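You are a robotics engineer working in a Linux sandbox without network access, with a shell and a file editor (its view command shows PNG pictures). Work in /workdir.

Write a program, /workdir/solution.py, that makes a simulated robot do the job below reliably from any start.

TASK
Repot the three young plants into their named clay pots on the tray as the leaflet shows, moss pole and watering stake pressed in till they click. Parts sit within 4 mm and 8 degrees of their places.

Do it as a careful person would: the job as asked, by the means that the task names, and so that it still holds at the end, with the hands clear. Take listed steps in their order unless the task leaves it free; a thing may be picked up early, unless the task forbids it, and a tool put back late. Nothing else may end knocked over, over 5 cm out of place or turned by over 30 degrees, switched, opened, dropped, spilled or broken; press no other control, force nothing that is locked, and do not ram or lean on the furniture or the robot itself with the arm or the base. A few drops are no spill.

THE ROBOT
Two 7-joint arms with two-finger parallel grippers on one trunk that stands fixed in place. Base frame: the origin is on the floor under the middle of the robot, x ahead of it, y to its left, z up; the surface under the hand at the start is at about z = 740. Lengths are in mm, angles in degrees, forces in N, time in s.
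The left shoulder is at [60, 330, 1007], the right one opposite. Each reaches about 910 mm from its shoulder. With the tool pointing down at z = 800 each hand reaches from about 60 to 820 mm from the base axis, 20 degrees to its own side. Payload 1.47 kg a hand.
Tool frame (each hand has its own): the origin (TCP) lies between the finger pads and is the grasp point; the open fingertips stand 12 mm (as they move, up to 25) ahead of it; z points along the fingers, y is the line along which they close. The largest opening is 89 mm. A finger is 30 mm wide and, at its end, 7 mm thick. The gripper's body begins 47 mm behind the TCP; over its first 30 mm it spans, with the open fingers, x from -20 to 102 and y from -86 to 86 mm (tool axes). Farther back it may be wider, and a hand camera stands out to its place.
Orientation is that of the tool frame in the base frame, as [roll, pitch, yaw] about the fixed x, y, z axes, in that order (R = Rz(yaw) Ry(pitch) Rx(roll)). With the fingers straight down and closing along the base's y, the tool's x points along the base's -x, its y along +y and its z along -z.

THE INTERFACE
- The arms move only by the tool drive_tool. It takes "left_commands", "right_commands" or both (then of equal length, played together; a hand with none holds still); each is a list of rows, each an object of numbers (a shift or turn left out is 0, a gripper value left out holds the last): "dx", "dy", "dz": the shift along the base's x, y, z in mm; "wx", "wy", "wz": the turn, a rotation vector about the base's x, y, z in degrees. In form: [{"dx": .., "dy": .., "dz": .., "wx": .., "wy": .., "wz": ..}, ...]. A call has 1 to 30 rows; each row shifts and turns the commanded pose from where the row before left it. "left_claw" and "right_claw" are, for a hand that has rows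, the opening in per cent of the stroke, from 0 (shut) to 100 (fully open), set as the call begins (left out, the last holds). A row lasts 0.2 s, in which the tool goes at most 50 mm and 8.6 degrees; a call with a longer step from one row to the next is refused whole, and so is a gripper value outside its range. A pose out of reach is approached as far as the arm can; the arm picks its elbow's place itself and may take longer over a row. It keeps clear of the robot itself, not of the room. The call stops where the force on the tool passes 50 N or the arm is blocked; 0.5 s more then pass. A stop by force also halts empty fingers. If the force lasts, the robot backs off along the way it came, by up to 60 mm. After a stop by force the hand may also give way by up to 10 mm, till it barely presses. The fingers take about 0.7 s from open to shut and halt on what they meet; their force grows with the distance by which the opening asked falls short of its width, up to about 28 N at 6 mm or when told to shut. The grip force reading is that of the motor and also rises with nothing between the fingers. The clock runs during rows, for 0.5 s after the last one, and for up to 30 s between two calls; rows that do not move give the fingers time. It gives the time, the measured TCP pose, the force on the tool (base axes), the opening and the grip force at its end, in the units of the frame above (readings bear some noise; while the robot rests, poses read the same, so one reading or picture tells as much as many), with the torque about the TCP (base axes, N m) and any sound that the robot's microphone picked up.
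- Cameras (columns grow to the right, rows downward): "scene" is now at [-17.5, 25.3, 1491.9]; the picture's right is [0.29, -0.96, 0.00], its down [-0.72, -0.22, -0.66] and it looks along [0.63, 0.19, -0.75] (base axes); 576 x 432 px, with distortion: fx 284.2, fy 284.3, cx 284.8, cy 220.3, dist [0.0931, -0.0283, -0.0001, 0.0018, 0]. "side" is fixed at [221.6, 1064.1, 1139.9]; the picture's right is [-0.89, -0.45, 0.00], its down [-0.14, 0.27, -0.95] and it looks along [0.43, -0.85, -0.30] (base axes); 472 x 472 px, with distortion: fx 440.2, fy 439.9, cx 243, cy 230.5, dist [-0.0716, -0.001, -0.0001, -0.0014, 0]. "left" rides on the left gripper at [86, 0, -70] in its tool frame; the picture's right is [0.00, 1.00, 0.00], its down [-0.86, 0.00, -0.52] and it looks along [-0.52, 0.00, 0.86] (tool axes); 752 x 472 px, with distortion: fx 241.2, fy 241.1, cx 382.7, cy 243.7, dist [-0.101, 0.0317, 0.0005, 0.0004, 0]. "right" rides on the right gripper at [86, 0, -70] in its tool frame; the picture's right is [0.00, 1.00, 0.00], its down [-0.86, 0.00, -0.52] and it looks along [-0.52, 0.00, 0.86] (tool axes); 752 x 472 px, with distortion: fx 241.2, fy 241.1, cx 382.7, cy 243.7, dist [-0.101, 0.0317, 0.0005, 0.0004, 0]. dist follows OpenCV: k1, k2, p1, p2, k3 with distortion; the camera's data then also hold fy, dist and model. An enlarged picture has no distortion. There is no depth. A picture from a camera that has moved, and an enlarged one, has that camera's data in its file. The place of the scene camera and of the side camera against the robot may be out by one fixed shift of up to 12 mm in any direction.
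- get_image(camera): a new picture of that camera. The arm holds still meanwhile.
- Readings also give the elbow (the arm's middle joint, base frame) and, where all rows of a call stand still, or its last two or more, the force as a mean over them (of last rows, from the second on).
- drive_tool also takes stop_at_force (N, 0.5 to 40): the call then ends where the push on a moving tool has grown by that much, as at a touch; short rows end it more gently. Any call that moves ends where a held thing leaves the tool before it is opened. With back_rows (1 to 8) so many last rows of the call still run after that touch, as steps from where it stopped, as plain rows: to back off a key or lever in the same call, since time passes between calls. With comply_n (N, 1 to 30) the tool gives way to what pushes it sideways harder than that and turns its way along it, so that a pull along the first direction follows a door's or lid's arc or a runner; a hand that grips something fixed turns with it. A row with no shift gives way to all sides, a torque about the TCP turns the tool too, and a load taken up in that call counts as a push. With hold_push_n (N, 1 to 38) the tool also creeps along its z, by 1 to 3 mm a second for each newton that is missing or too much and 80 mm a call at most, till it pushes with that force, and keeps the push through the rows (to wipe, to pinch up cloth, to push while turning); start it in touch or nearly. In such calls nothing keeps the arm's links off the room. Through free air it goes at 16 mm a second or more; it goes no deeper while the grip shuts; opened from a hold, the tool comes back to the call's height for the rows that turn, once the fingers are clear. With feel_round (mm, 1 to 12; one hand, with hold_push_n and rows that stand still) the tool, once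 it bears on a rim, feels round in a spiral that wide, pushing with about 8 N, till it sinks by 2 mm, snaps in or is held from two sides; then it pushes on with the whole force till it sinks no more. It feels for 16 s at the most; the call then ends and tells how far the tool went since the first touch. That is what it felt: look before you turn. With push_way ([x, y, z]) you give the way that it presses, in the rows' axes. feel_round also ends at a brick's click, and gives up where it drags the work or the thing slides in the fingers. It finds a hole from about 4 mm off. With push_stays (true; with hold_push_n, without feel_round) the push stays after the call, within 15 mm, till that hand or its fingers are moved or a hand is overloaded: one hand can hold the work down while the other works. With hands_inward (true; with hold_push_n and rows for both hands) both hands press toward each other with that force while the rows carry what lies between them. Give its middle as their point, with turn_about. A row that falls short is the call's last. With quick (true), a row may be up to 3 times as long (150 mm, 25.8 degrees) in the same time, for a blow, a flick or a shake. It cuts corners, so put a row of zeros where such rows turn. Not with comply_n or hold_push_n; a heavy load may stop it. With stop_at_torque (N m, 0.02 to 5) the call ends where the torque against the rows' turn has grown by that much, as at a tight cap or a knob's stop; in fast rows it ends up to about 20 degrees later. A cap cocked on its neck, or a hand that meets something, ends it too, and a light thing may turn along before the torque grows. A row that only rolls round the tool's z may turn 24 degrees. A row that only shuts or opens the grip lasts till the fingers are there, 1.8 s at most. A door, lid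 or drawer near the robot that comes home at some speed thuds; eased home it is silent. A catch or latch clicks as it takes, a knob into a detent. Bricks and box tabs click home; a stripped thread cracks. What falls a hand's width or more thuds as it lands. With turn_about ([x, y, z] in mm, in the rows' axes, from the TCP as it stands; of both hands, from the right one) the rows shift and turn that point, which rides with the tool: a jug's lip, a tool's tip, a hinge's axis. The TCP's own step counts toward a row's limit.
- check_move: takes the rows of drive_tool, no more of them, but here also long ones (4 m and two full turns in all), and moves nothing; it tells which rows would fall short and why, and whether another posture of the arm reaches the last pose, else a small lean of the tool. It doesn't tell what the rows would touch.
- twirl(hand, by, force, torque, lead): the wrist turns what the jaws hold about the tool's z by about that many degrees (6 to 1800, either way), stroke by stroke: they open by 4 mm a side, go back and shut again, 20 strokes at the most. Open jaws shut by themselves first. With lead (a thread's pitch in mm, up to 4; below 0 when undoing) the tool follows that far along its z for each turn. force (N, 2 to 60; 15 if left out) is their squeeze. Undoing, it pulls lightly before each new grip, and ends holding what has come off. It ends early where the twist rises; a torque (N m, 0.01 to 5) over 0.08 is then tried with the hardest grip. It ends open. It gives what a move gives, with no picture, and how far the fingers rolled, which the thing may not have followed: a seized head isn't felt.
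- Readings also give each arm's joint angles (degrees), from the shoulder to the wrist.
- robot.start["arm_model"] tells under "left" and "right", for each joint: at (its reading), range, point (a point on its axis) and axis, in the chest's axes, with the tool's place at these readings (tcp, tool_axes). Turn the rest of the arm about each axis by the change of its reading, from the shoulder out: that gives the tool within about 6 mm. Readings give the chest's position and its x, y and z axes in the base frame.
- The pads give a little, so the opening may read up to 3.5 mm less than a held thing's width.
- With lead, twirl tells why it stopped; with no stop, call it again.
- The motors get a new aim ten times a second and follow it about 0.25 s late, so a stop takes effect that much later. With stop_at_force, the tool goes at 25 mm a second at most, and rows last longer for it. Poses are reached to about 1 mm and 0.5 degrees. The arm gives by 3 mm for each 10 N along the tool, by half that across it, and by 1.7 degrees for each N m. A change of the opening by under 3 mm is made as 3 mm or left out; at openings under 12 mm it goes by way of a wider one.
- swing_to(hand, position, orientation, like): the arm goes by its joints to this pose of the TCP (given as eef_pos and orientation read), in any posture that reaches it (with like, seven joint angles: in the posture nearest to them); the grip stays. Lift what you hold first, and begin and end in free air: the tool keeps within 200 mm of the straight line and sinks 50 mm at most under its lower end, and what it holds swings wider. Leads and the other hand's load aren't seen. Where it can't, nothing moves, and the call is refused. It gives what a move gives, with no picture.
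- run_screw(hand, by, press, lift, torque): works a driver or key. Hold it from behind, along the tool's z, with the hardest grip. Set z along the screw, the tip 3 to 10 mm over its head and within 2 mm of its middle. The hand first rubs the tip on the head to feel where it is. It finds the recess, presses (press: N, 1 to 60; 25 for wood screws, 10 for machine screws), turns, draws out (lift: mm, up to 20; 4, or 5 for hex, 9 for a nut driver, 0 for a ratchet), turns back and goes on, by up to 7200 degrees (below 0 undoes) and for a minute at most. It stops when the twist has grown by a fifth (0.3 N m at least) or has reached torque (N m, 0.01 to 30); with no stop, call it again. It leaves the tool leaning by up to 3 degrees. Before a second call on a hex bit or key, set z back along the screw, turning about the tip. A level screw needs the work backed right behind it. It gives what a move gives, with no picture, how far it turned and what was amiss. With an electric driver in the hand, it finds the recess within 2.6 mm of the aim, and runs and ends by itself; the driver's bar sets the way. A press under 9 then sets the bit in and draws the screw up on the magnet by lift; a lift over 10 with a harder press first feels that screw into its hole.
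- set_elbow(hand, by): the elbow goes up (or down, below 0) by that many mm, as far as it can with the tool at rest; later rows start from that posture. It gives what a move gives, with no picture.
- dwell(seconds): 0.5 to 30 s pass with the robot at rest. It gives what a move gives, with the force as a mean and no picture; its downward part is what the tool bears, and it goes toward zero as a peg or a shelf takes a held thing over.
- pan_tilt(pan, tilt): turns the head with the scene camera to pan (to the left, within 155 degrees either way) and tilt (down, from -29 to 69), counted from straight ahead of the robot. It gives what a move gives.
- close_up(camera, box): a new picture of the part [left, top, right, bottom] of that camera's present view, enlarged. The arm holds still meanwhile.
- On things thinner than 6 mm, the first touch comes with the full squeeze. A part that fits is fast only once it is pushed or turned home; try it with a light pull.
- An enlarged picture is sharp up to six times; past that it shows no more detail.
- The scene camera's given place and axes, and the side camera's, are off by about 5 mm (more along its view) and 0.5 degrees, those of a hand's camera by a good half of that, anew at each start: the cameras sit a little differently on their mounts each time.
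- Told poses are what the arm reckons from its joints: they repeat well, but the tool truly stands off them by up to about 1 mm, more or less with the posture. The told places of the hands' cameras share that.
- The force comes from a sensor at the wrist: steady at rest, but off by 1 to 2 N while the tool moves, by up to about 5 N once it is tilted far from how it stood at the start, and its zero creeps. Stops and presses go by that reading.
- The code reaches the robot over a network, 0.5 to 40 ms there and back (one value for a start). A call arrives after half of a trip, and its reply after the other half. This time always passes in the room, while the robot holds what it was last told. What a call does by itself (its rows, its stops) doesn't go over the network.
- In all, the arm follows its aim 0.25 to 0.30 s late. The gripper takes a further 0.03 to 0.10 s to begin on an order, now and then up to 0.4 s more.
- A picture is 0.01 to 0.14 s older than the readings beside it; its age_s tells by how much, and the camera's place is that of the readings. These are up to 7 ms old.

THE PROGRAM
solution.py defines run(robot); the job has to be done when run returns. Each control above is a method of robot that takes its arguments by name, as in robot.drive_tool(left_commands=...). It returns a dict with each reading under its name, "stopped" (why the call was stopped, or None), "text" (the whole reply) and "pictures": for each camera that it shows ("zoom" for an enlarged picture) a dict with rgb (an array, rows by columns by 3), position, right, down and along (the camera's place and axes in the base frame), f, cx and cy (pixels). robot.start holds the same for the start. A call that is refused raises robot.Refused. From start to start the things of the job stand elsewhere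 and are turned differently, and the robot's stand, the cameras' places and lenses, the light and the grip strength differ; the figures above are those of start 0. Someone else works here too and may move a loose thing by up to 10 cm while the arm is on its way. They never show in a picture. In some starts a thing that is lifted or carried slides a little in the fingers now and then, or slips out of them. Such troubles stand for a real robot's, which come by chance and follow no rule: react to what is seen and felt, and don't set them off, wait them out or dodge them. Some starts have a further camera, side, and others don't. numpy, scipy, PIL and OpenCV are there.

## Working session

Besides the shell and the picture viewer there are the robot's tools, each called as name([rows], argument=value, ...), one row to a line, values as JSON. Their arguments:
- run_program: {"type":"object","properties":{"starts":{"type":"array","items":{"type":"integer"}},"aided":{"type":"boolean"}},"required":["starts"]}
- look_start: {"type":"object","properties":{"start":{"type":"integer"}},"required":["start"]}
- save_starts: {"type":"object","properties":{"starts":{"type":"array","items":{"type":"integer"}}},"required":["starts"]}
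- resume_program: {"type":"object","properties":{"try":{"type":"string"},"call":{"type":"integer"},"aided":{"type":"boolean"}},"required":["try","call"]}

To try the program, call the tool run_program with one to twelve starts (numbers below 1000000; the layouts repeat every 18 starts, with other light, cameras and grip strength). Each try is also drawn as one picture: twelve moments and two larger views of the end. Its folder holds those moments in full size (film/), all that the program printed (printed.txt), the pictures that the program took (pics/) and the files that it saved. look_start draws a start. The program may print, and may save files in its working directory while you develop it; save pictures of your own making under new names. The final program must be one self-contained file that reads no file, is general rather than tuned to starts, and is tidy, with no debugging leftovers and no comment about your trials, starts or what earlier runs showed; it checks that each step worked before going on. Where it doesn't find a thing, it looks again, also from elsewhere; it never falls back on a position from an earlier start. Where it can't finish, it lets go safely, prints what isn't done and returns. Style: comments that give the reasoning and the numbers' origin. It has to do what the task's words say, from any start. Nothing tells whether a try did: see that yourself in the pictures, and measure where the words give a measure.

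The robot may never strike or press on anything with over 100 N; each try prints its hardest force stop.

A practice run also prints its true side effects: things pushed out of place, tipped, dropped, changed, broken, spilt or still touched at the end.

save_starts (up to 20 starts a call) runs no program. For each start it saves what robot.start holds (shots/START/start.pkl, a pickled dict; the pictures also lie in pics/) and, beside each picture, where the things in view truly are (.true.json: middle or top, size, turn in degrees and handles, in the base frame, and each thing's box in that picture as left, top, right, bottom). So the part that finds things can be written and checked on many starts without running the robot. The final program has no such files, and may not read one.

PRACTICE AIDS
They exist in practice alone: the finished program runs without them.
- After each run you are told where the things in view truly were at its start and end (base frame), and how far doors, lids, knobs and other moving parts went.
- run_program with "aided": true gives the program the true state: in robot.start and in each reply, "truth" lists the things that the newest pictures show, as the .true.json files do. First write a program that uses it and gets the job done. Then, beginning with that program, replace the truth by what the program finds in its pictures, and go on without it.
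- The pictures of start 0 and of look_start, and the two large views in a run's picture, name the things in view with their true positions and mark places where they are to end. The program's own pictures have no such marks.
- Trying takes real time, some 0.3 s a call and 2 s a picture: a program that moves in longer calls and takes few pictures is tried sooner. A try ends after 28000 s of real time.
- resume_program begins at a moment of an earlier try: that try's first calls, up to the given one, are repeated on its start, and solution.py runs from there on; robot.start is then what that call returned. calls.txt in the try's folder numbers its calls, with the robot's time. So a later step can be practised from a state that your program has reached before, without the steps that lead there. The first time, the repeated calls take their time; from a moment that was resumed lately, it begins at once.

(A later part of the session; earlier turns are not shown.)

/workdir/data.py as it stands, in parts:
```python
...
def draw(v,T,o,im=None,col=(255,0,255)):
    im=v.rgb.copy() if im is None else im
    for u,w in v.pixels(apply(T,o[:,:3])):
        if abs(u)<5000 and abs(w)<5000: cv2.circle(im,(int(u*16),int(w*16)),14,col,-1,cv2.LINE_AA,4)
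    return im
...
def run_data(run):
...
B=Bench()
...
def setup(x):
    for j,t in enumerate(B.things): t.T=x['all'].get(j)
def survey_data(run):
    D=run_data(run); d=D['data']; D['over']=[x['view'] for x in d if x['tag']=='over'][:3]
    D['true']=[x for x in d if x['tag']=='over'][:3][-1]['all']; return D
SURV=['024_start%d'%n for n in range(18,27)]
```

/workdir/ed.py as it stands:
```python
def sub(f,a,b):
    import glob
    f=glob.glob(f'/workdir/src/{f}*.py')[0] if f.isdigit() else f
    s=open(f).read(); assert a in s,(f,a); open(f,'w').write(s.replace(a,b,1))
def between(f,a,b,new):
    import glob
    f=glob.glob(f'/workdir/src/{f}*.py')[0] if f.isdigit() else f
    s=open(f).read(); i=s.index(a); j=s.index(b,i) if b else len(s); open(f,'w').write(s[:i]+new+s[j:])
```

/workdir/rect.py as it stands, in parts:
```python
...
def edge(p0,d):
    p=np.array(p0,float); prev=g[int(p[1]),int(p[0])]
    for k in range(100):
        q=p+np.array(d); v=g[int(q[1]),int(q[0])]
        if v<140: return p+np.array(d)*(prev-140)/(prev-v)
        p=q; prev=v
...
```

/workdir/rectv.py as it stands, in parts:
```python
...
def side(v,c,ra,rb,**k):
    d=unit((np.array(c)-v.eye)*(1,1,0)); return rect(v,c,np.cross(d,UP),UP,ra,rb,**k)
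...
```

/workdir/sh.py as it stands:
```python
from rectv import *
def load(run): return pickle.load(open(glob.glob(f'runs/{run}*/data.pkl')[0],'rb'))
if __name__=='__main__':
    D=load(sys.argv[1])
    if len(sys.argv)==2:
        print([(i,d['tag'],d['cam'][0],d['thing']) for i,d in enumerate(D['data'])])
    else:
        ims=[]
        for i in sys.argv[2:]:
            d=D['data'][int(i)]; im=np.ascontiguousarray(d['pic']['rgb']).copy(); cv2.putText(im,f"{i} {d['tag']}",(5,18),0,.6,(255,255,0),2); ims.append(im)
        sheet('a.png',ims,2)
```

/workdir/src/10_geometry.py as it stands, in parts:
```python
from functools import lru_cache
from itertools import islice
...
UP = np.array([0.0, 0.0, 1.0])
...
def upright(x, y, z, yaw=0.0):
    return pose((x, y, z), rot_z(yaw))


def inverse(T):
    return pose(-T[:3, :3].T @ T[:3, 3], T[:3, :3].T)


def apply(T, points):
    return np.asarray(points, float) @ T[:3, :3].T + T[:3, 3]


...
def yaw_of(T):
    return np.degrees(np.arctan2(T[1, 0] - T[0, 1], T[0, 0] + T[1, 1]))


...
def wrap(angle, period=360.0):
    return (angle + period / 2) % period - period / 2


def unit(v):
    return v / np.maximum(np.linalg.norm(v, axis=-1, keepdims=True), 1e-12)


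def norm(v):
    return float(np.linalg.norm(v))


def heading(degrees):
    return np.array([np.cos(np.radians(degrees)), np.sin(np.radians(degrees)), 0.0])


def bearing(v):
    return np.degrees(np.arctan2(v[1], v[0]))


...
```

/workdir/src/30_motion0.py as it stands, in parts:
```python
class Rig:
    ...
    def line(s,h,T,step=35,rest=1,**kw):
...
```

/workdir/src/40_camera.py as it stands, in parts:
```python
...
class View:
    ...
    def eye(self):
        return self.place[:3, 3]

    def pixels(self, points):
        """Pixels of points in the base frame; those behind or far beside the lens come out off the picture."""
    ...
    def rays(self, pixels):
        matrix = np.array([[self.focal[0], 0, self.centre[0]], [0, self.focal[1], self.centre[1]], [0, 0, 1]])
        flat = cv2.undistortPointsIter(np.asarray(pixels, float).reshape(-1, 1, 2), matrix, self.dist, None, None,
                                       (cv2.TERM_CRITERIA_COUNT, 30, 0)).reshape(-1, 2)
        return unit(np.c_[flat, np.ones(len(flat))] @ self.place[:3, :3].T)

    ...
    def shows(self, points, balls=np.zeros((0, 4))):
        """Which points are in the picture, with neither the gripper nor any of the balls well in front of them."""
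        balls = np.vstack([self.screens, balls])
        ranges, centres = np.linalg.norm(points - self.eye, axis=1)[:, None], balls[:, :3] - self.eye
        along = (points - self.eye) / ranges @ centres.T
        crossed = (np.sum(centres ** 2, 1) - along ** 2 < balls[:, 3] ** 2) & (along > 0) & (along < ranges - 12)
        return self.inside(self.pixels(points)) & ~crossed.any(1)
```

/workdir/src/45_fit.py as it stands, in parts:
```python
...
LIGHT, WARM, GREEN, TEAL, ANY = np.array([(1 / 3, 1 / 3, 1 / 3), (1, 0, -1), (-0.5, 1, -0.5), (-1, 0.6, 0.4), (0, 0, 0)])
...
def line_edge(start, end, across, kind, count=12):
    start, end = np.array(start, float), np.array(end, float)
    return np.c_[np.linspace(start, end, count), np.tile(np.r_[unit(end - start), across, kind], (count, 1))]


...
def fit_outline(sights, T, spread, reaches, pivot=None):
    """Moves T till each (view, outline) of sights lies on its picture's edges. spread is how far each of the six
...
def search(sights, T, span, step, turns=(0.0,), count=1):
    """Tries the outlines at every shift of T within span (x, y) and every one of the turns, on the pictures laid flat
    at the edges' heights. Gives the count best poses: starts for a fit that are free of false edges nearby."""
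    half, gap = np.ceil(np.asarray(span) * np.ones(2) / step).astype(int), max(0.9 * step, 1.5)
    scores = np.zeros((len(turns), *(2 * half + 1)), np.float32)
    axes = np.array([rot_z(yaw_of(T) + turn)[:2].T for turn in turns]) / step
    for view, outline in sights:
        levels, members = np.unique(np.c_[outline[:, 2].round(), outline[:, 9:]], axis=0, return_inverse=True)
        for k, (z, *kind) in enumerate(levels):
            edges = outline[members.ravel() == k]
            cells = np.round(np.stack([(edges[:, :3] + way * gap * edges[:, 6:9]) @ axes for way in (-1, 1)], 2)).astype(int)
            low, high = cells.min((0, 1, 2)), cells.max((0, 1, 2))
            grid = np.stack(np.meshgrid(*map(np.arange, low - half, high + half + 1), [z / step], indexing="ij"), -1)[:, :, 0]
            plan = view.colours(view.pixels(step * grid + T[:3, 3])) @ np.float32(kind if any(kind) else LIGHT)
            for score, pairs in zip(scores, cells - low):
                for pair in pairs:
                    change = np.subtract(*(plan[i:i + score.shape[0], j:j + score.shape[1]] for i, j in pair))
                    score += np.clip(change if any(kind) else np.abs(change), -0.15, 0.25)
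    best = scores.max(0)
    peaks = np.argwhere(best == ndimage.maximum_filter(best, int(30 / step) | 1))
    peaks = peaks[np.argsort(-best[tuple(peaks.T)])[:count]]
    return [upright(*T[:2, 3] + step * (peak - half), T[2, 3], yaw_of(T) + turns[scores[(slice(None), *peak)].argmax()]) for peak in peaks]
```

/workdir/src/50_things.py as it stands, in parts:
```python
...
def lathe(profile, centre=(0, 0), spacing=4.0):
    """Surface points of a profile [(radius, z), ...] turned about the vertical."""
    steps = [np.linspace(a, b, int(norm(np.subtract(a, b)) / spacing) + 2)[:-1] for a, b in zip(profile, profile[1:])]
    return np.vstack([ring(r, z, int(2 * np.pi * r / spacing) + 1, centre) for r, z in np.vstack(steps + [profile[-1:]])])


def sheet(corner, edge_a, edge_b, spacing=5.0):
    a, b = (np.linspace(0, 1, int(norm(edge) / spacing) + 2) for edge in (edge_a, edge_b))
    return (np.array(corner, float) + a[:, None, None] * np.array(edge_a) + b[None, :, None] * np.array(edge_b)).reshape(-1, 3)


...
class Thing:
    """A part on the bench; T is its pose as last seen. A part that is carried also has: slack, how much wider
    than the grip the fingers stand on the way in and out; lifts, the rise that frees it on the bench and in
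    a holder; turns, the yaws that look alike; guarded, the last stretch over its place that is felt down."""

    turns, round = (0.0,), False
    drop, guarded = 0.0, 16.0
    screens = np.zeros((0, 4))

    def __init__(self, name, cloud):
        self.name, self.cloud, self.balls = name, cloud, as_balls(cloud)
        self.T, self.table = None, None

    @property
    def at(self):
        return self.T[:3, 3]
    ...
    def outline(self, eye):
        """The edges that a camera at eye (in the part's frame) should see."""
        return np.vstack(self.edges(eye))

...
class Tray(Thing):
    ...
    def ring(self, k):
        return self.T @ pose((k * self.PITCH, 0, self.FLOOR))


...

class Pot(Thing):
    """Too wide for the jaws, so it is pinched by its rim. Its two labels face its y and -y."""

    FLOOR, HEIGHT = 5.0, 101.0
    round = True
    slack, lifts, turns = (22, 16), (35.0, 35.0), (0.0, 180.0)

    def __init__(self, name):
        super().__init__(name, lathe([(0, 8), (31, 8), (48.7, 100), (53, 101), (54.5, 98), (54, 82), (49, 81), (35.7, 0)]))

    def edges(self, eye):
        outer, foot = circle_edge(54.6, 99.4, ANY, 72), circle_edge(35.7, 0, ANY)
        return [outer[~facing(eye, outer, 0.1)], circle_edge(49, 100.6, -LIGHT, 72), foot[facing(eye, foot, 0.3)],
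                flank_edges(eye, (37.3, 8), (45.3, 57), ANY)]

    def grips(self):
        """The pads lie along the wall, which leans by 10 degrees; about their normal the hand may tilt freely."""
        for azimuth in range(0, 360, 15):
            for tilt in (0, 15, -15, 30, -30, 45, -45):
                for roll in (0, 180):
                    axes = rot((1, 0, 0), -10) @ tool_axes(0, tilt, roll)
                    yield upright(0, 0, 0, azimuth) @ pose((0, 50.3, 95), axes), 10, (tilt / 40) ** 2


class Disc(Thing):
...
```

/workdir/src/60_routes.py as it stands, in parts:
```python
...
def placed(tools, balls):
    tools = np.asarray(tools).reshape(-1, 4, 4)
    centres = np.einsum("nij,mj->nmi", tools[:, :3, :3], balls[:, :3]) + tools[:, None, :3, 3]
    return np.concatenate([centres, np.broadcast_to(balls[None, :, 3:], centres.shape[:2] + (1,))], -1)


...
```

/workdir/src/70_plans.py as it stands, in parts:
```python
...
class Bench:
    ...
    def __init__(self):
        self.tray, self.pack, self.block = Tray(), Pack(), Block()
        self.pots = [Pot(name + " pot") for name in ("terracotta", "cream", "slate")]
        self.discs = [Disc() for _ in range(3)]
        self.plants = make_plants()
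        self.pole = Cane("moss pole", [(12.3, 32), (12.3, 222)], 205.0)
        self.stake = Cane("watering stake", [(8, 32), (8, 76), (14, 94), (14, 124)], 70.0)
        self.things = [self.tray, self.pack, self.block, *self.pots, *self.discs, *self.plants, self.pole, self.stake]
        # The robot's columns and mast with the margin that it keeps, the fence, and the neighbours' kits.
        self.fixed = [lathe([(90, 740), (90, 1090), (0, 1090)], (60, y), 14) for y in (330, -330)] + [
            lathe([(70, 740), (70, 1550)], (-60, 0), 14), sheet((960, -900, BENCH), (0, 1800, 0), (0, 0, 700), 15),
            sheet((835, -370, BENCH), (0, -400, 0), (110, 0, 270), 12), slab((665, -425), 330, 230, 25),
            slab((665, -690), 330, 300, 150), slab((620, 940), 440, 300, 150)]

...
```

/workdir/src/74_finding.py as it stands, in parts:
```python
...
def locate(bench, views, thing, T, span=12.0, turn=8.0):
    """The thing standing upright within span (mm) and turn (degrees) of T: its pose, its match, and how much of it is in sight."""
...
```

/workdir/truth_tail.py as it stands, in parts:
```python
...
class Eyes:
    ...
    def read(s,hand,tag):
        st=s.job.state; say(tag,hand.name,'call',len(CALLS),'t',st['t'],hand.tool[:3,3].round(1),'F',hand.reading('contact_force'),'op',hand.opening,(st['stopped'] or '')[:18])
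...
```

View /workdir/a.png

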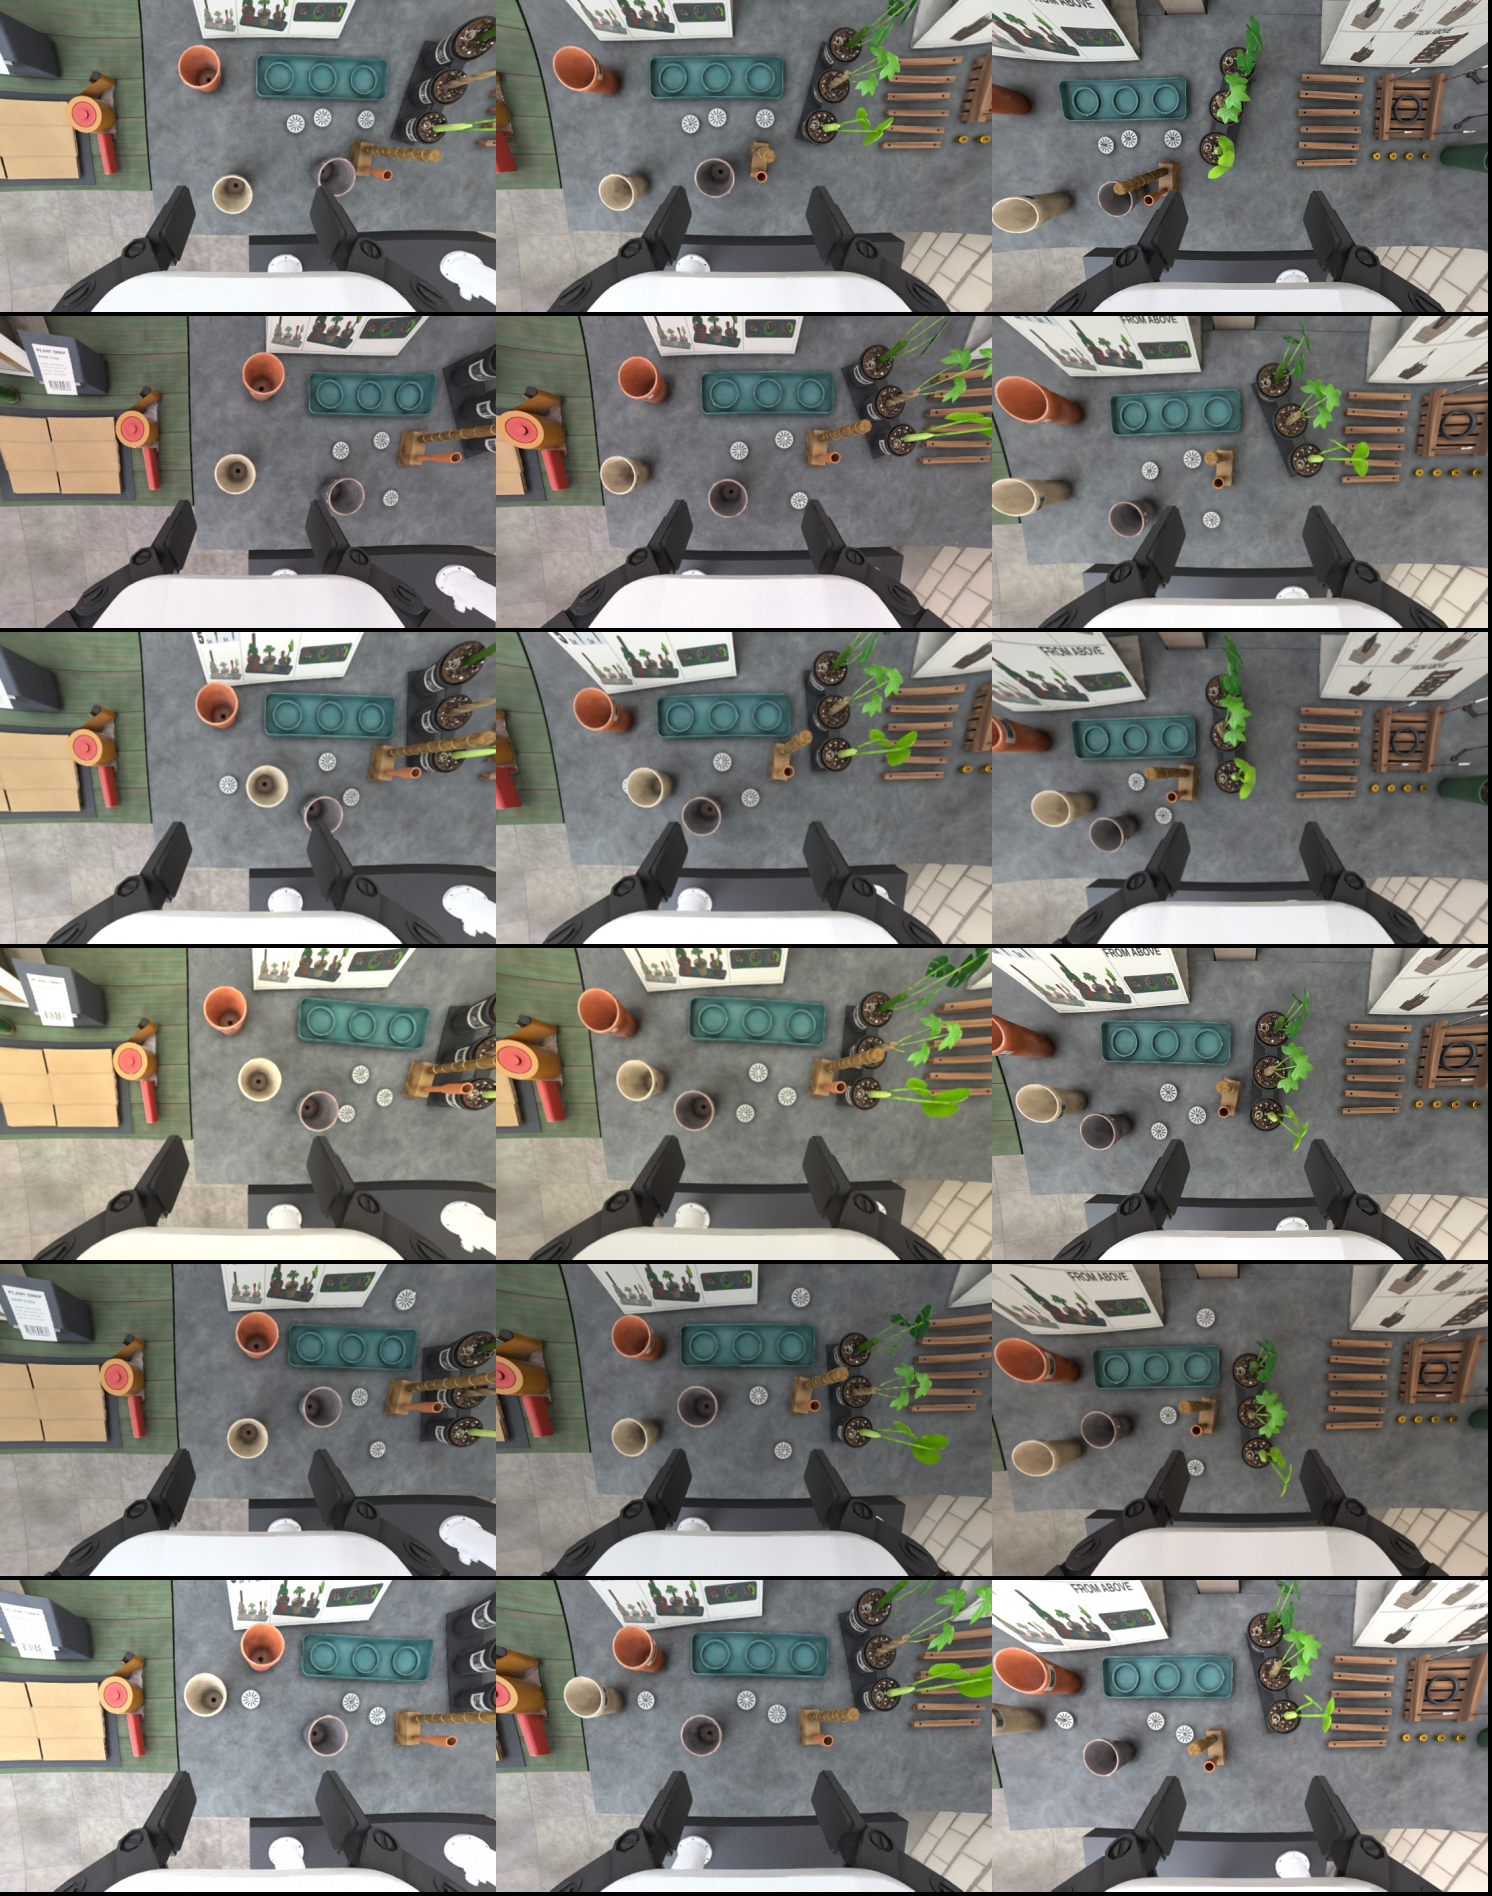

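```bash
cd /workdir && python3 - <<'E'
from data import *
D=run_data('023_start0'); v=D['data'][1]['view']
r=v.rays([(191.5,174.5),(291,183.5),(190,90),(298.5,100)])
b=[v.eye+d*(740-v.eye[2])/d[2] for d in r[:2]]; print(b,norm(b[0]-b[1]))
u=unit(b[0]-b[1])
for d,p in zip(r[2:],b):
    t=((p-v.eye)@u)/(d@u); print(v.eye+t*d-p)
print([ (t['name'],t['centre'],t.get('size'),t['yaw']) for x in D['data'][:8] for t in x['truth'] if 'leaf' in t['name'] or 'post' in t['name']][:3])
for r in SURV[:5]:
    D=survey_data(r); v=D['data'][0]['view']; cv2.imwrite(f'/tmp/{r}.png',cv2.resize(v.rgb[40:240,120:420,::-1],None,fx=1.6,fy=1.6))
sheet('a.png',[cv2.imread(f'/tmp/{r}.png')[...,::-1] for r in SURV[:5]],3)
E
```

```text
[array([816.94, 586.9 , 740.  ]), array([848.33, 175.08, 740.  ])] 413.0204876617027
[178.38  13.6  261.28]
[206.13  15.71 239.31]
[]
```

```bash
cd /workdir && python3 - <<'E'
from ed import *
sub('50','class Pot(Thing):','''class Leaflet(Thing):
    """An A3 card that leans back on a stand; only its place matters. Its x runs to the right along its lower edge."""

    SLOPE = np.array([0.0, 134.0, 265.0])

    def __init__(self):
        super().__init__("leaflet", np.vstack([sheet((-212, 0, 0), (424, 0, 0), edge, 8) for edge in (self.SLOPE, (0, 193, 0))]))

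    def edges(self, eye):
        sides = [line_edge((way * 210, 3, 6), (way * 210, 0, 0) + 0.4 * self.SLOPE, (way, 0, 0), LIGHT) for way in (1, -1)]
        return [line_edge((-205, 0, 1), (205, 0, 1), (0, -1, 0), LIGHT, 40), *sides]


class Pot(Thing):''')
s=open('src/45_fit.py').read()
s=s.replace("np.c_[outline[:, 2].round(), outline[:, 9:]]","np.c_[(outline[:, 2] / step).round(), outline[:, 9:]]").replace("[z / step], indexing","[z], indexing")
open('src/45_fit.py','w').write(s)
E
python3 - <<'E'
from data import *
ims=[]
for r in SURV[:6]:
    D=survey_data(r); V=D['over']; L=Leaflet(); setup(dict(all={}))
    out=[]
    for lean in(15,20,24,28,32,36):
        L.SLOPE=297*np.array([0,np.sin(np.radians(lean)),np.cos(np.radians(lean))])
        T=search([(v,L.outline(UP*2000)) for v in V],upright(840,300,740,-90),(80,250),3,np.arange(-12,12.1,1.5))[0]
        T,q,n=locate(B,V,L,T,6,2); out.append((lean,round(q,2),n,*T[:2,3].round().tolist(),round(yaw_of(T))))
        if lean==28: ims.append(draw(V[2],T,L.outline(UP))[:200]); ims.append(draw(V[0],T,L.outline(UP))[:200])
    print(str(out).replace(' ',''))
sheet('a.png',ims,2)
E
```

```text
[(15,0.86,158,853.0,387.0,-90),(20,0.89,154,853.0,393.0,-90),(24,0.89,155,853.0,387.0,-90),(28,0.94,154,853.0,390.0,-90),(32,0.95,153,853.0,391.0,-90),(36,0.87,151,853.0,388.0,-90)]
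[(15,0.88,63,853.0,191.0,-90),(20,0.92,63,853.0,192.0,-90),(24,0.97,63,853.0,193.0,-90),(28,1.0,63,853.0,195.0,-89),(32,0.96,63,853.0,196.0,-89),(36,0.89,63,853.0,197.0,-90)]
[(15,0.83,127,814.0,373.0,-84),(20,0.88,126,814.0,374.0,-84),(24,0.94,125,814.0,374.0,-84),(28,0.95,124,813.0,374.0,-84),(32,0.88,124,813.0,375.0,-84),(36,0.82,124,813.0,375.0,-84)]
[(15,0.65,182,846.0,233.0,-88),(20,0.71,178,847.0,232.0,-88),(24,0.77,178,846.0,231.0,-88),(28,0.77,178,846.0,232.0,-88),(32,0.7,176,846.0,234.0,-88),(36,0.65,176,846.0,235.0,-88)]
[(15,0.86,183,844.0,258.0,-95),(20,0.91,181,844.0,258.0,-95),(24,0.97,180,844.0,257.0,-95),(28,1.0,179,844.0,257.0,-95),(32,0.96,178,844.0,258.0,-95),(36,0.9,176,844.0,259.0,-95)]
[(15,0.81,151,839.0,401.0,-89),(20,0.85,149,839.0,402.0,-89),(24,0.89,148,839.0,402.0,-89),(28,0.91,147,839.0,403.0,-89),(32,0.98,147,840.0,404.0,-89),(36,0.83,144,839.0,405.0,-89)]
```

```bash
cd /workdir && cat > t30.py <<'E'
from data import *
ims=[]
for r in SURV:
    D=survey_data(r); setup(dict(all={})); row=[]
    for k,x in zip((3,4,5),[x for x in D['data'] if x['tag']=='label']):
        v=x['view']; T0=D['true'][k]; T,q,n=locate(B,[v],B.things[k],T0,14,0)
        az=bearing(v.eye-T[:3,3])+np.arange(-90,90,.5); z=np.arange(102,78,-.4)
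        P=np.stack(np.broadcast_arrays(54.4*np.cos(np.radians(az))[None],54.4*np.sin(np.radians(az))[None],z[:,None]),-1)+T[:3,3]
        im=cv2.remap(v.rgb,v.pixels(P).astype('f4'),None,cv2.INTER_CUBIC)
        for a in(90,270):
            c=wrap(yaw_of(T0)+a-az[180])*2+180
            for d in(-70,0,70): cv2.line(im,(int(c+d),0),(int(c+d),5),(255,0,255),2)
        cv2.putText(im,'%.2f %s'%(q,(T-T0)[:2,3].round()),(130,58),0,.35,(255,255,0)); row.append(im)
    ims+=row
sheet('a.png',ims,3)
E
python3 t30.py
```

```text
(no output)
```

View /workdir/a.png

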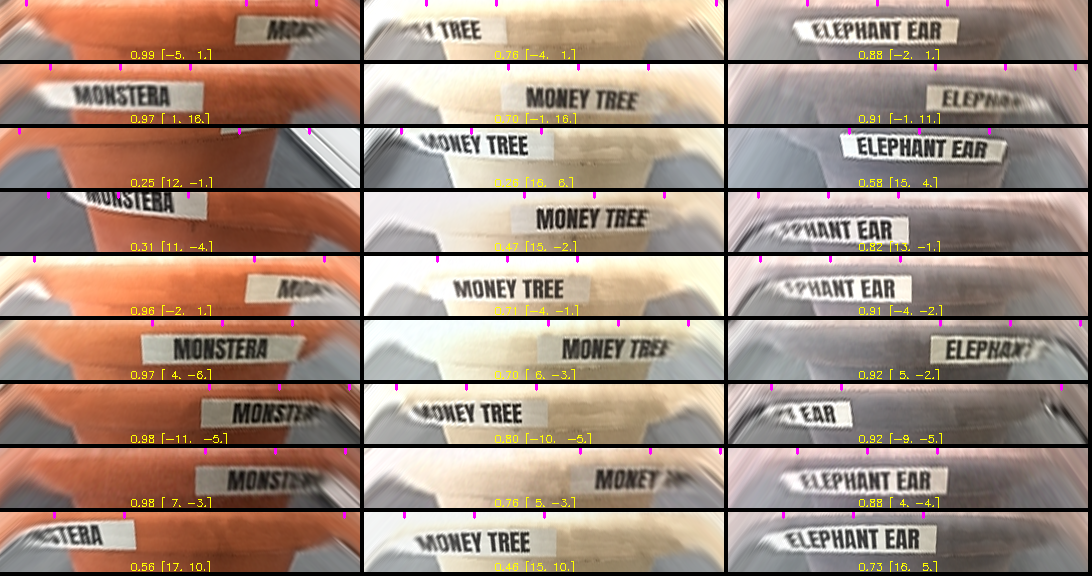

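```bash
cd /workdir && cat > src/74_finding.py <<'E'


# ---------------------------------------------------------------- finding the parts in pictures

Fix = namedtuple("Fix", "T match count")
FAR_ABOVE = 2000 * UP


def sights_of(views, thing, T, others=()):
    """For each view, that part of the thing's outline at T which nothing hides."""
    screens = np.vstack([placed(T, thing.screens)[0]] + [placed(other.T, other.balls * (1, 1, 1, 3))[0] for other in others
                                                         if other is not thing and other.T is not None])
    outlines = [thing.outline(apply(inverse(T), view.eye)) for view in views]
    return [(view, outline[view.shows(apply(T, outline[:, :3]), screens)]) for view, outline in zip(views, outlines)]


def trial_turns(thing, turn, step):
    """Yaws so close that no point of the thing moves by more than one and a half steps between them."""
    pitch = np.degrees(1.5 * step / np.abs(thing.cloud[:, :2]).max())
    return [0.0] if thing.round else np.linspace(-turn, turn, 2 * int(turn / pitch) + 3)


def locate(views, thing, T, others, span=12.0, turn=8.0):
    """The thing standing upright within span (mm) and turn (degrees) of T. The count tells how many edge points are in sight."""
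    step = max(span / 12, 1.0)
    for stage in ("search", "fit"):
        sights = sights_of(views, thing, T, others)
        count = sum(len(outline) for _, outline in sights)
        if count < 20:
            return Fix(T, 0.0, count)
        if stage == "search":
            T = search(sights, T, span, step, trial_turns(thing, turn, step))[0]
    return Fix(*fit_outline(sights, T, (4, 4, 0, 0, 0, 4 * (not thing.round)), (2.0 * step, 2.0, 1.5)), count)


def hunt(views, thing, around, others, span, turn=0.0, count=3):
    """All the places within span of around where the thing matches, the best first."""
    outline, starts = thing.outline(FAR_ABOVE), []
    for group in [views] + [[view] for view in views] * thing.round:
        starts += search([(view, outline) for view in group], around, span, 2.5, trial_turns(thing, turn, 3.5), count)
    fixes = [locate(views, thing, T, others, 6.0, 5.0) for T in apart(starts, lambda T: T, 6.0)]
    return apart(sorted((fix for fix in fixes if fix.match > thing.sure), key=merit, reverse=True), lambda fix: fix.T, 40.0)


def merit(fix):
    """A match counts for less where little of the thing is in sight."""
    return fix.match * fix.count / (fix.count + 15)


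def apart(entries, pose_of, distance):
    kept = []
    for entry in entries:
        if all(norm((pose_of(entry) - pose_of(other))[:2, 3]) > distance for other in kept):
            kept.append(entry)
    return kept


def warmth(views, T):
    """Red over blue round the rim of a pot at T: most for terracotta, least for slate."""
    points = apply(T, ring(51.5, Pot.HEIGHT))
    return np.median(np.concatenate([view.colours(view.pixels(points[view.shows(points)])) @ WARM for view in views]))


def slot_yaw(views, T):
    """A disc's yaw, the nearest to that of T, from the phase of its twelve dark slots."""
    points = np.vstack([ring(radius, Disc.THICK, 120) for radius in (16, 18, 20, 22)])
    wave, total = np.exp(12j * np.arctan2(points[:, 1], points[:, 0])), 0j
    for view in views:
        seen = view.shows(apply(T, points))
        if seen.sum() > 100:
            light = view.colours(view.pixels(apply(T, points[seen]))) @ LIGHT
            total += np.sum((np.median(light) - light).clip(-0.3, 0.5) * wave[seen])
    return yaw_of(T) + np.degrees(np.angle(total)) / 12


def label_yaw(view, pot, T, others):
    """A pot's yaw (0 to 180) from the print on its collar: there the colour changes sharply from degree to degree."""
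    angles = bearing(view.eye - T[:3, 3]) + np.arange(-74.0, 75)
    points = T[:3, 3] + np.array([[54.4 * heading(angle) + z * UP for angle in angles] for z in (89, 90.5, 92, 93.5)])
    colours = view.colours(view.pixels(points))
    change = np.linalg.norm(colours[:, 2:] - colours[:, :-2], axis=-1).mean(0)
    screens = np.vstack([np.zeros((0, 4))] + [placed(other.T, other.balls * (1, 1, 1, 3))[0] for other in others
                                              if other is not pot and other.T is not None])
    seen = view.shows(points[1, 1:-1], screens)
    printed = np.clip(ndimage.grey_closing(change, 7) / 0.2, 0, 1) - 0.5
    yaws = np.arange(180.0)
    off_middle = np.abs(wrap(angles[1:-1] - yaws[:, None] - 90, 180))
    # The lettering is centred on the label, whose ends lie 41 degrees from its middle.
    score = (off_middle < pot.lettering) @ (printed * seen) + 2 * (np.abs(off_middle - 41) < 1.5) @ (np.clip(change / 0.3, 0, 1) * seen)
    return yaws[ndimage.gaussian_filter1d(score, 1.5, mode="wrap").argmax()]
E
python3 - <<'E'
from ed import *
sub('10','from functools import','from collections import namedtuple\nfrom functools import')
sub('50','''    def __init__(self, name):
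        super().__init__(name, lathe([(0, 8), (31, 8)''','''    def __init__(self, name, lettering):
        self.lettering = lettering
        super().__init__(name, lathe([(0, 8), (31, 8)''')
sub('50',"Its two labels face its y and -y.","Its two labels face its y and -y;\n    their lettering reaches that many degrees to either side.")
sub('50',"    drop, guarded = 0.0, 16.0\n","    drop, guarded, sure = 0.0, 16.0, 0.5\n")
sub('70','''[Pot(name + " pot") for name in ("terracotta", "cream", "slate")]''','''[Pot("terracotta pot", 25), Pot("cream pot", 29), Pot("slate pot", 34)]''')
E
cat > t31.py <<'E'
from data import *
def err(T,T0,per): return np.r_[(T-T0)[:2,3],wrap(yaw_of(T)-yaw_of(T0),per)].round(1).tolist()
ALL=upright(610,150,740)
for r in SURV:
    D=survey_data(r); V=D['over']; tr=D['true']; setup(dict(all={})); t0=time.time(); O=B.things; print(r)
    f=hunt(V,B.tray,upright(700,150,740,-90),O,(200,350),25); print('  tray',[(err(x.T,tr[0],180),round(x.match,2)) for x in f],round(time.time()-t0,1)); B.tray.T=f[0].T
    f=hunt(V,B.pots[0],ALL,O,(310,570),0,5); print('  pots',[(round(x.match,2),round(warmth(V,x.T),2)) for x in f],round(time.time()-t0,1),end=' ')
    for k,x in zip((3,4,5),sorted(f[:3],key=lambda x:-warmth(V,x.T))): O[k].T=x.T
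    for k,x in zip((3,4,5),[x for x in D['data'] if x['tag']=='label']):
        v=x['view']; g=locate([v],O[k],O[k].T,[],30); O[k].T=upright(*O[k].at,label_yaw(v,O[k],g.T,[])); print(err(O[k].T,tr[k],180),round(g.match,2),end=' ')
    f=hunt(V,B.pack,upright(650,-100,740),O,(250,330),90); print('\n  pack',[(err(x.T,tr[10],180),round(x.match,2)) for x in f],round(time.time()-t0,1))
    f=hunt(V,B.block,ALL,O,(310,570),90,6); Tb=upright(*(tr[12]+tr[13])[:3,3]/2,bearing((tr[12]-tr[13])[:3,3])); print('  block',[(err(x.T,Tb,180),round(x.match,2)) for x in f],round(time.time()-t0,1))
    f=hunt(V,B.discs[0],ALL,O,(310,570),0,6); print('  discs',[(min((err(upright(*x.T[:3,3],slot_yaw(V,x.T)),tr[k],30) for k in(6,7,8)),key=lambda e:norm(e[:2])),round(x.match,2)) for x in f],round(time.time()-t0,1))
E
python3 t31.py 2>&1 | sed 's/np.float[0-9]*//g; s/, /,/g' | cut -c1-230
```

```text
numpy/_core/fromnumeric.py:3860: RuntimeWarning: Mean of empty slice.
  return _methods._mean(a,axis=axis,dtype=dtype,
numpy/_core/_methods.py:144: RuntimeWarning: invalid value encountered in scalar divide
  ret = ret.dtype.type(ret / rcount)
024_start18
  tray [([0.9,0.1,-0.5],0.86),([2.2,136.0,-0.6],0.64),([-0.5,-134.8,-0.5],0.59)] 1.9
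  pots [(1.0,(0.36)),(0.96,(0.11)),(0.93,(0.12))] 2.4 [1.1,3.3,0.0] 0.99 [48.2,-283.5,-82.0] 0.0 [-44.8,285.9,81.0] 0.0 
  pack [([0.2,1.0,-0.1],0.62)] 5.1
  block [([0.3,1.2,-0.1],0.84)] 5.9
  discs [([2.3,1.1,-0.7],1.0),([2.8,1.4,-0.5],1.0),([0.9,0.7,-0.0],1.0),([127.8,-197.6,-1.3],0.51)] 6.3
024_start19
  tray [([-3.2,1.7,-0.1],0.87),([-5.5,136.8,0.1],0.57),([-1.3,-133.0,-0.3],0.54)] 1.5
  pots [(1.0,(nan)),(0.62,(-0.29)),(0.51,(-0.01))] 1.9 [-51.8,-667.8,-89.0] 0.0 [256.1,-73.6,28.0] 0.96 [283.1,-36.0,19.0] 0.0 
  pack [([-1.3,1.6,0.3],0.72)] 4.8
  block [([-1.7,1.7,0.3],0.82)] 5.6
  discs [([-2.5,3.1,-0.2],1.0),([-2.0,2.0,-0.1],1.0),([-3.6,2.1,0.3],1.0),([-29.2,-99.0,-11.8],0.66),([293.8,2.8,5.0],0.54)] 5.9
024_start20
  tray [([-1.0,1.5,0.1],0.87),([-1.4,136.5,0.2],0.54),([-0.7,-133.3,0.1],0.52)] 1.8
  pots [(0.96,(0.38)),(0.95,(0.12)),(0.83,(0.12)),(0.52,(-0.01))] 2.5 [-1.7,0.1,3.0] 0.76 [-79.6,-154.1,33.0] 0.8 [78.8,154.7,-49.0] 0.95 
  pack [([-0.9,7.2,0.5],0.59)] 5.3
  block [([1.4,-0.2,0.6],0.88),([-56.9,-401.3,-81.9],0.67),([6.4,-376.5,2.6],0.57)] 6.1
  discs [([-0.0,-0.4,0.7],1.0),([-0.2,-0.4,-0.2],1.0),([-0.1,0.8,0.5],0.99),([255.8,-250.2,-1.6],0.52)] 6.6
024_start21
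  tray [([-0.9,1.2,-0.3],0.75)] 2.1
  pots [(0.98,(0.19)),(0.94,(0.42)),(0.84,(0.16))] 2.7 [2.1,0.0,-1.0] 0.8 [-81.1,-155.6,-62.0] 0.83 [82.3,158.3,73.0] 0.69 
  pack [([-3.2,8.3,-0.7],0.61)] 5.7
  block [([-0.6,2.0,-0.7],0.84),([184.5,641.9,70.0],0.57)] 6.6
  discs [([-0.4,0.9,-0.3],0.98),([0.7,0.6,0.6],0.96),([-0.5,1.6,0.3],1.0),([153.2,-131.7,6.7],0.71)] 7.1
024_start22
  tray [([0.6,-0.2,-0.1],0.88),([2.8,-135.2,-0.1],0.58),([-1.7,135.0,0.1],0.53)] 2.0
  pots [(0.98,(0.16)),(0.9,(0.42)),(0.83,(0.1)),(0.6,(0.0)),(0.56,(0.25))] 2.5 [-1.9,-0.1,1.0] 0.96 [64.5,-163.2,-42.0] 1.0 [-62.2,161.1,45.0] 0.74 
  pack [([-0.2,3.1,1.0],0.74),([-112.4,-22.9,0.3],0.6)] 5.7
  block [([0.9,-0.4,-1.0],0.85),([189.2,612.1,84.5],0.52)] 6.5
  discs [([1.1,-0.3,0.3],1.0),([1.1,-0.3,0.6],1.0),([1.1,-0.7,0.1],1.0),([-126.9,-308.5,0.0],0.8),([144.1,109.0,-4.1],0.6),([268.3,1.6,-2.8],0.51),([134.5,-254.2,-8.1],0.53),([16.6,-288.0,-3.5],0.51)] 6.9
024_start23
  tray [([-0.3,1.4,0.3],0.87),([5.3,-133.6,0.5],0.58),([-5.7,136.1,0.2],0.58)] 2.0
  pots [(0.97,(0.4)),(0.89,(0.12)),(0.6,(nan))] 2.7 [-2.7,1.1,-1.0] 0.97 [-20.4,-144.5,-8.0] 0.93 [22.0,155.3,-13.0] 0.7 
  pack [([3.0,3.1,-0.9],0.62)] 5.7
  block [([-0.1,0.9,-0.7],0.92)] 6.5
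  discs [([0.6,3.1,0.2],1.0),([0.3,4.8,0.3],1.0),([0.8,5.6,2.3],0.76),([145.0,307.1,-11.7],0.65)] 7.0
024_start24
  tray [([1.8,2.4,-0.2],0.91),([2.2,137.4,-0.1],0.63),([1.4,-132.5,-0.2],0.61)] 1.6
  pots [(0.98,(0.41)),(0.86,(0.15)),(1.0,(0.12))] 2.0 [2.3,1.1,1.0] 0.98 [1.5,2.5,0.0] 0.8 [1.2,0.8,-1.0] 0.92 
  pack [] 4.8
  block [([3.9,1.9,-0.3],1.0),([32.7,-30.3,-83.0],0.86)] 5.6
  discs [([4.5,1.0,-0.9],1.0),([2.4,2.3,-0.4],1.0)] 5.9
024_start25
  tray [([-1.5,3.6,-0.3],0.8)] 2.0
  pots [(0.86,(0.1)),(0.84,(0.34)),(0.77,(0.08))] 2.7 [0.3,4.1,0.0] 0.98 [-106.1,-315.0,89.0] 1.0 [106.1,322.0,86.0] 0.0 
  pack [([-1.0,2.1,0.5],0.6)] 5.8
  block [([-0.2,3.3,-2.6],0.85)] 6.7
  discs [([-0.5,2.9,-0.7],1.0),([0.5,2.9,-0.1],0.99),([0.2,4.1,-0.2],0.89),([173.4,-83.3,-13.3],0.81),([41.9,-327.4,-12.7],0.53),([179.6,-314.7,4.9],0.5),([117.7,-19.6,0.4],0.52)] 7.1
024_start26
  tray [([1.2,0.2,0.0],0.89),([1.4,-134.8,0.1],0.57),([1.1,135.2,0.0],0.54)] 2.0
  pots [(0.99,(0.14)),(0.99,(0.43)),(0.85,(0.15)),(0.52,(0.19))] 2.6 [1.3,0.2,-2.0] 0.7 [1.0,0.4,1.0] 0.55 [1.6,0.2,1.0] 0.73 
  pack [([3.7,3.4,1.0],0.67)] 5.5
  block [([2.2,0.5,-0.2],0.83)] 6.4
  discs [([2.0,-0.7,0.4],1.0),([2.2,0.2,0.1],1.0),([2.0,0.7,-0.3],0.98),([50.7,-295.1,-10.7],0.64)] 6.8
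```

```bash
cd /workdir && cat > t32.py <<'E'
from data import *
ALL=upright(610,150,740)
for r in SURV:
    D=survey_data(r); V=D['over']; tr=D['true']; setup(dict(all={})); O=B.things; out=[]
    for k0,ks in((3,(3,4,5)),(6,(6,7,8))):
        o=O[k0].outline(FAR_ABOVE); R=[search([(v,o) for v in g],ALL,(310,570),2.5,[0.],25) for g in [V]+[[v] for v in V]]
        for k in ks:
            f=locate(V,O[k],tr[k],[],6); out.append('%s %.2f/%d'%(','.join(str(next((i for i,T in enumerate(S) if norm((T-tr[k])[:2,3])<9),'-')) for S in R),f.match,f.count))
    print(r[-2:],' | '.join(out))
E
python3 t32.py; sed -i 's/np.abs(change), -0.15, 0.25)/np.abs(change), -0.1, 0.12)/' src/45_fit.py; python3 t32.py
```

```text
18 2,0,0,- 1.00/151 | 1,1,2,0 0.96/148 | 0,2,1,1 0.93/121 | 0,1,1,0 1.00/96 | 1,2,2,2 1.00/144 | 2,0,0,1 1.00/96
19 1,1,1,0 1.00/25 | 2,2,2,2 0.00/0 | 0,0,0,1 0.00/15 | 0,0,0,1 1.00/48 | 1,1,2,2 1.00/48 | 2,2,1,0 1.00/48
20 2,0,1,2 0.96/303 | 1,1,2,0 0.83/297 | 0,2,0,1 0.95/257 | 3,1,18,- 0.72/96 | 0,0,0,0 1.00/96 | 1,2,1,1 1.00/96
21 2,1,0,2 0.94/328 | 1,2,2,1 0.84/297 | 0,0,1,0 0.98/292 | 1,0,0,1 0.95/144 | 2,1,2,2 0.97/144 | 0,2,1,0 0.98/96
22 2,1,1,- 0.90/343 | 1,2,2,1 0.83/263 | 0,0,0,0 0.99/331 | 0,2,1,1 1.00/144 | 1,1,2,2 1.00/96 | 2,0,0,0 1.00/99
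23 1,1,1,- 0.97/146 | 2,2,2,- 0.57/42 | 0,0,0,0 0.89/211 | 1,0,0,2 0.76/73 | 2,2,2,1 1.00/48 | 0,1,1,0 1.00/48
24 1,0,1,1 0.98/145 | 2,2,2,2 0.86/87 | 0,1,0,0 1.00/28 | 0,0,0,1 0.00/0 | 1,1,1,2 1.00/48 | 2,2,2,0 1.00/67
25 1,1,1,0 0.84/429 | 2,2,2,- 0.77/346 | 0,0,0,1 0.86/428 | 0,2,2,1 0.99/144 | 2,1,0,2 0.90/144 | 1,0,1,0 1.00/144
26 2,0,1,4 0.99/265 | 1,2,2,1 0.85/212 | 0,1,0,0 0.99/348 | 1,2,2,0 1.00/144 | 0,1,0,1 1.00/107 | 2,0,1,2 0.98/91
18 2,0,1,- 1.00/151 | 0,1,2,0 0.96/145 | 1,2,0,1 0.93/127 | 0,0,2,3 1.00/96 | 2,2,0,4 1.00/144 | 1,3,4,0 1.00/96
19 1,1,1,0 1.00/25 | 2,2,2,2 0.00/0 | 0,0,0,1 0.00/15 | 0,4,4,1 1.00/48 | 1,0,6,0 1.00/48 | 2,2,0,2 1.00/48
20 2,0,0,9 0.96/303 | 1,2,2,0 0.83/297 | 0,1,1,1 0.95/256 | 10,0,-,- 0.72/96 | 0,2,2,1 1.00/96 | 1,1,0,0 1.00/96
21 2,0,1,17 0.94/328 | 1,2,2,1 0.84/297 | 0,1,0,0 0.98/292 | 2,0,4,2 0.95/144 | 1,2,3,3 0.97/144 | 0,4,0,0 0.98/96
22 2,0,2,- 0.90/343 | 1,2,1,1 0.83/264 | 0,1,0,0 0.99/331 | 0,2,4,2 1.00/144 | 1,0,0,0 1.00/96 | 2,1,2,1 1.00/96
23 1,1,0,- 0.97/146 | 2,2,2,- 0.55/42 | 0,0,1,0 0.89/211 | 1,2,2,3 0.76/71 | 2,4,0,2 1.00/48 | 0,0,5,0 1.00/48
24 1,0,2,2 0.99/145 | 2,2,1,1 0.86/87 | 0,1,0,0 0.91/25 | 0,0,0,2 0.00/0 | 1,3,2,1 1.00/48 | 2,4,3,0 1.00/67
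25 1,1,1,0 0.84/430 | 2,2,2,- 0.78/346 | 0,0,0,1 0.87/430 | 1,0,1,2 0.99/144 | 2,2,4,5 0.90/144 | 0,4,0,0 1.00/144
26 2,1,1,14 0.99/264 | 1,2,2,1 0.85/211 | 0,0,0,0 0.99/348 | 1,3,6,1 1.00/144 | 0,2,4,0 1.00/107 | 2,0,0,5 0.98/92
```

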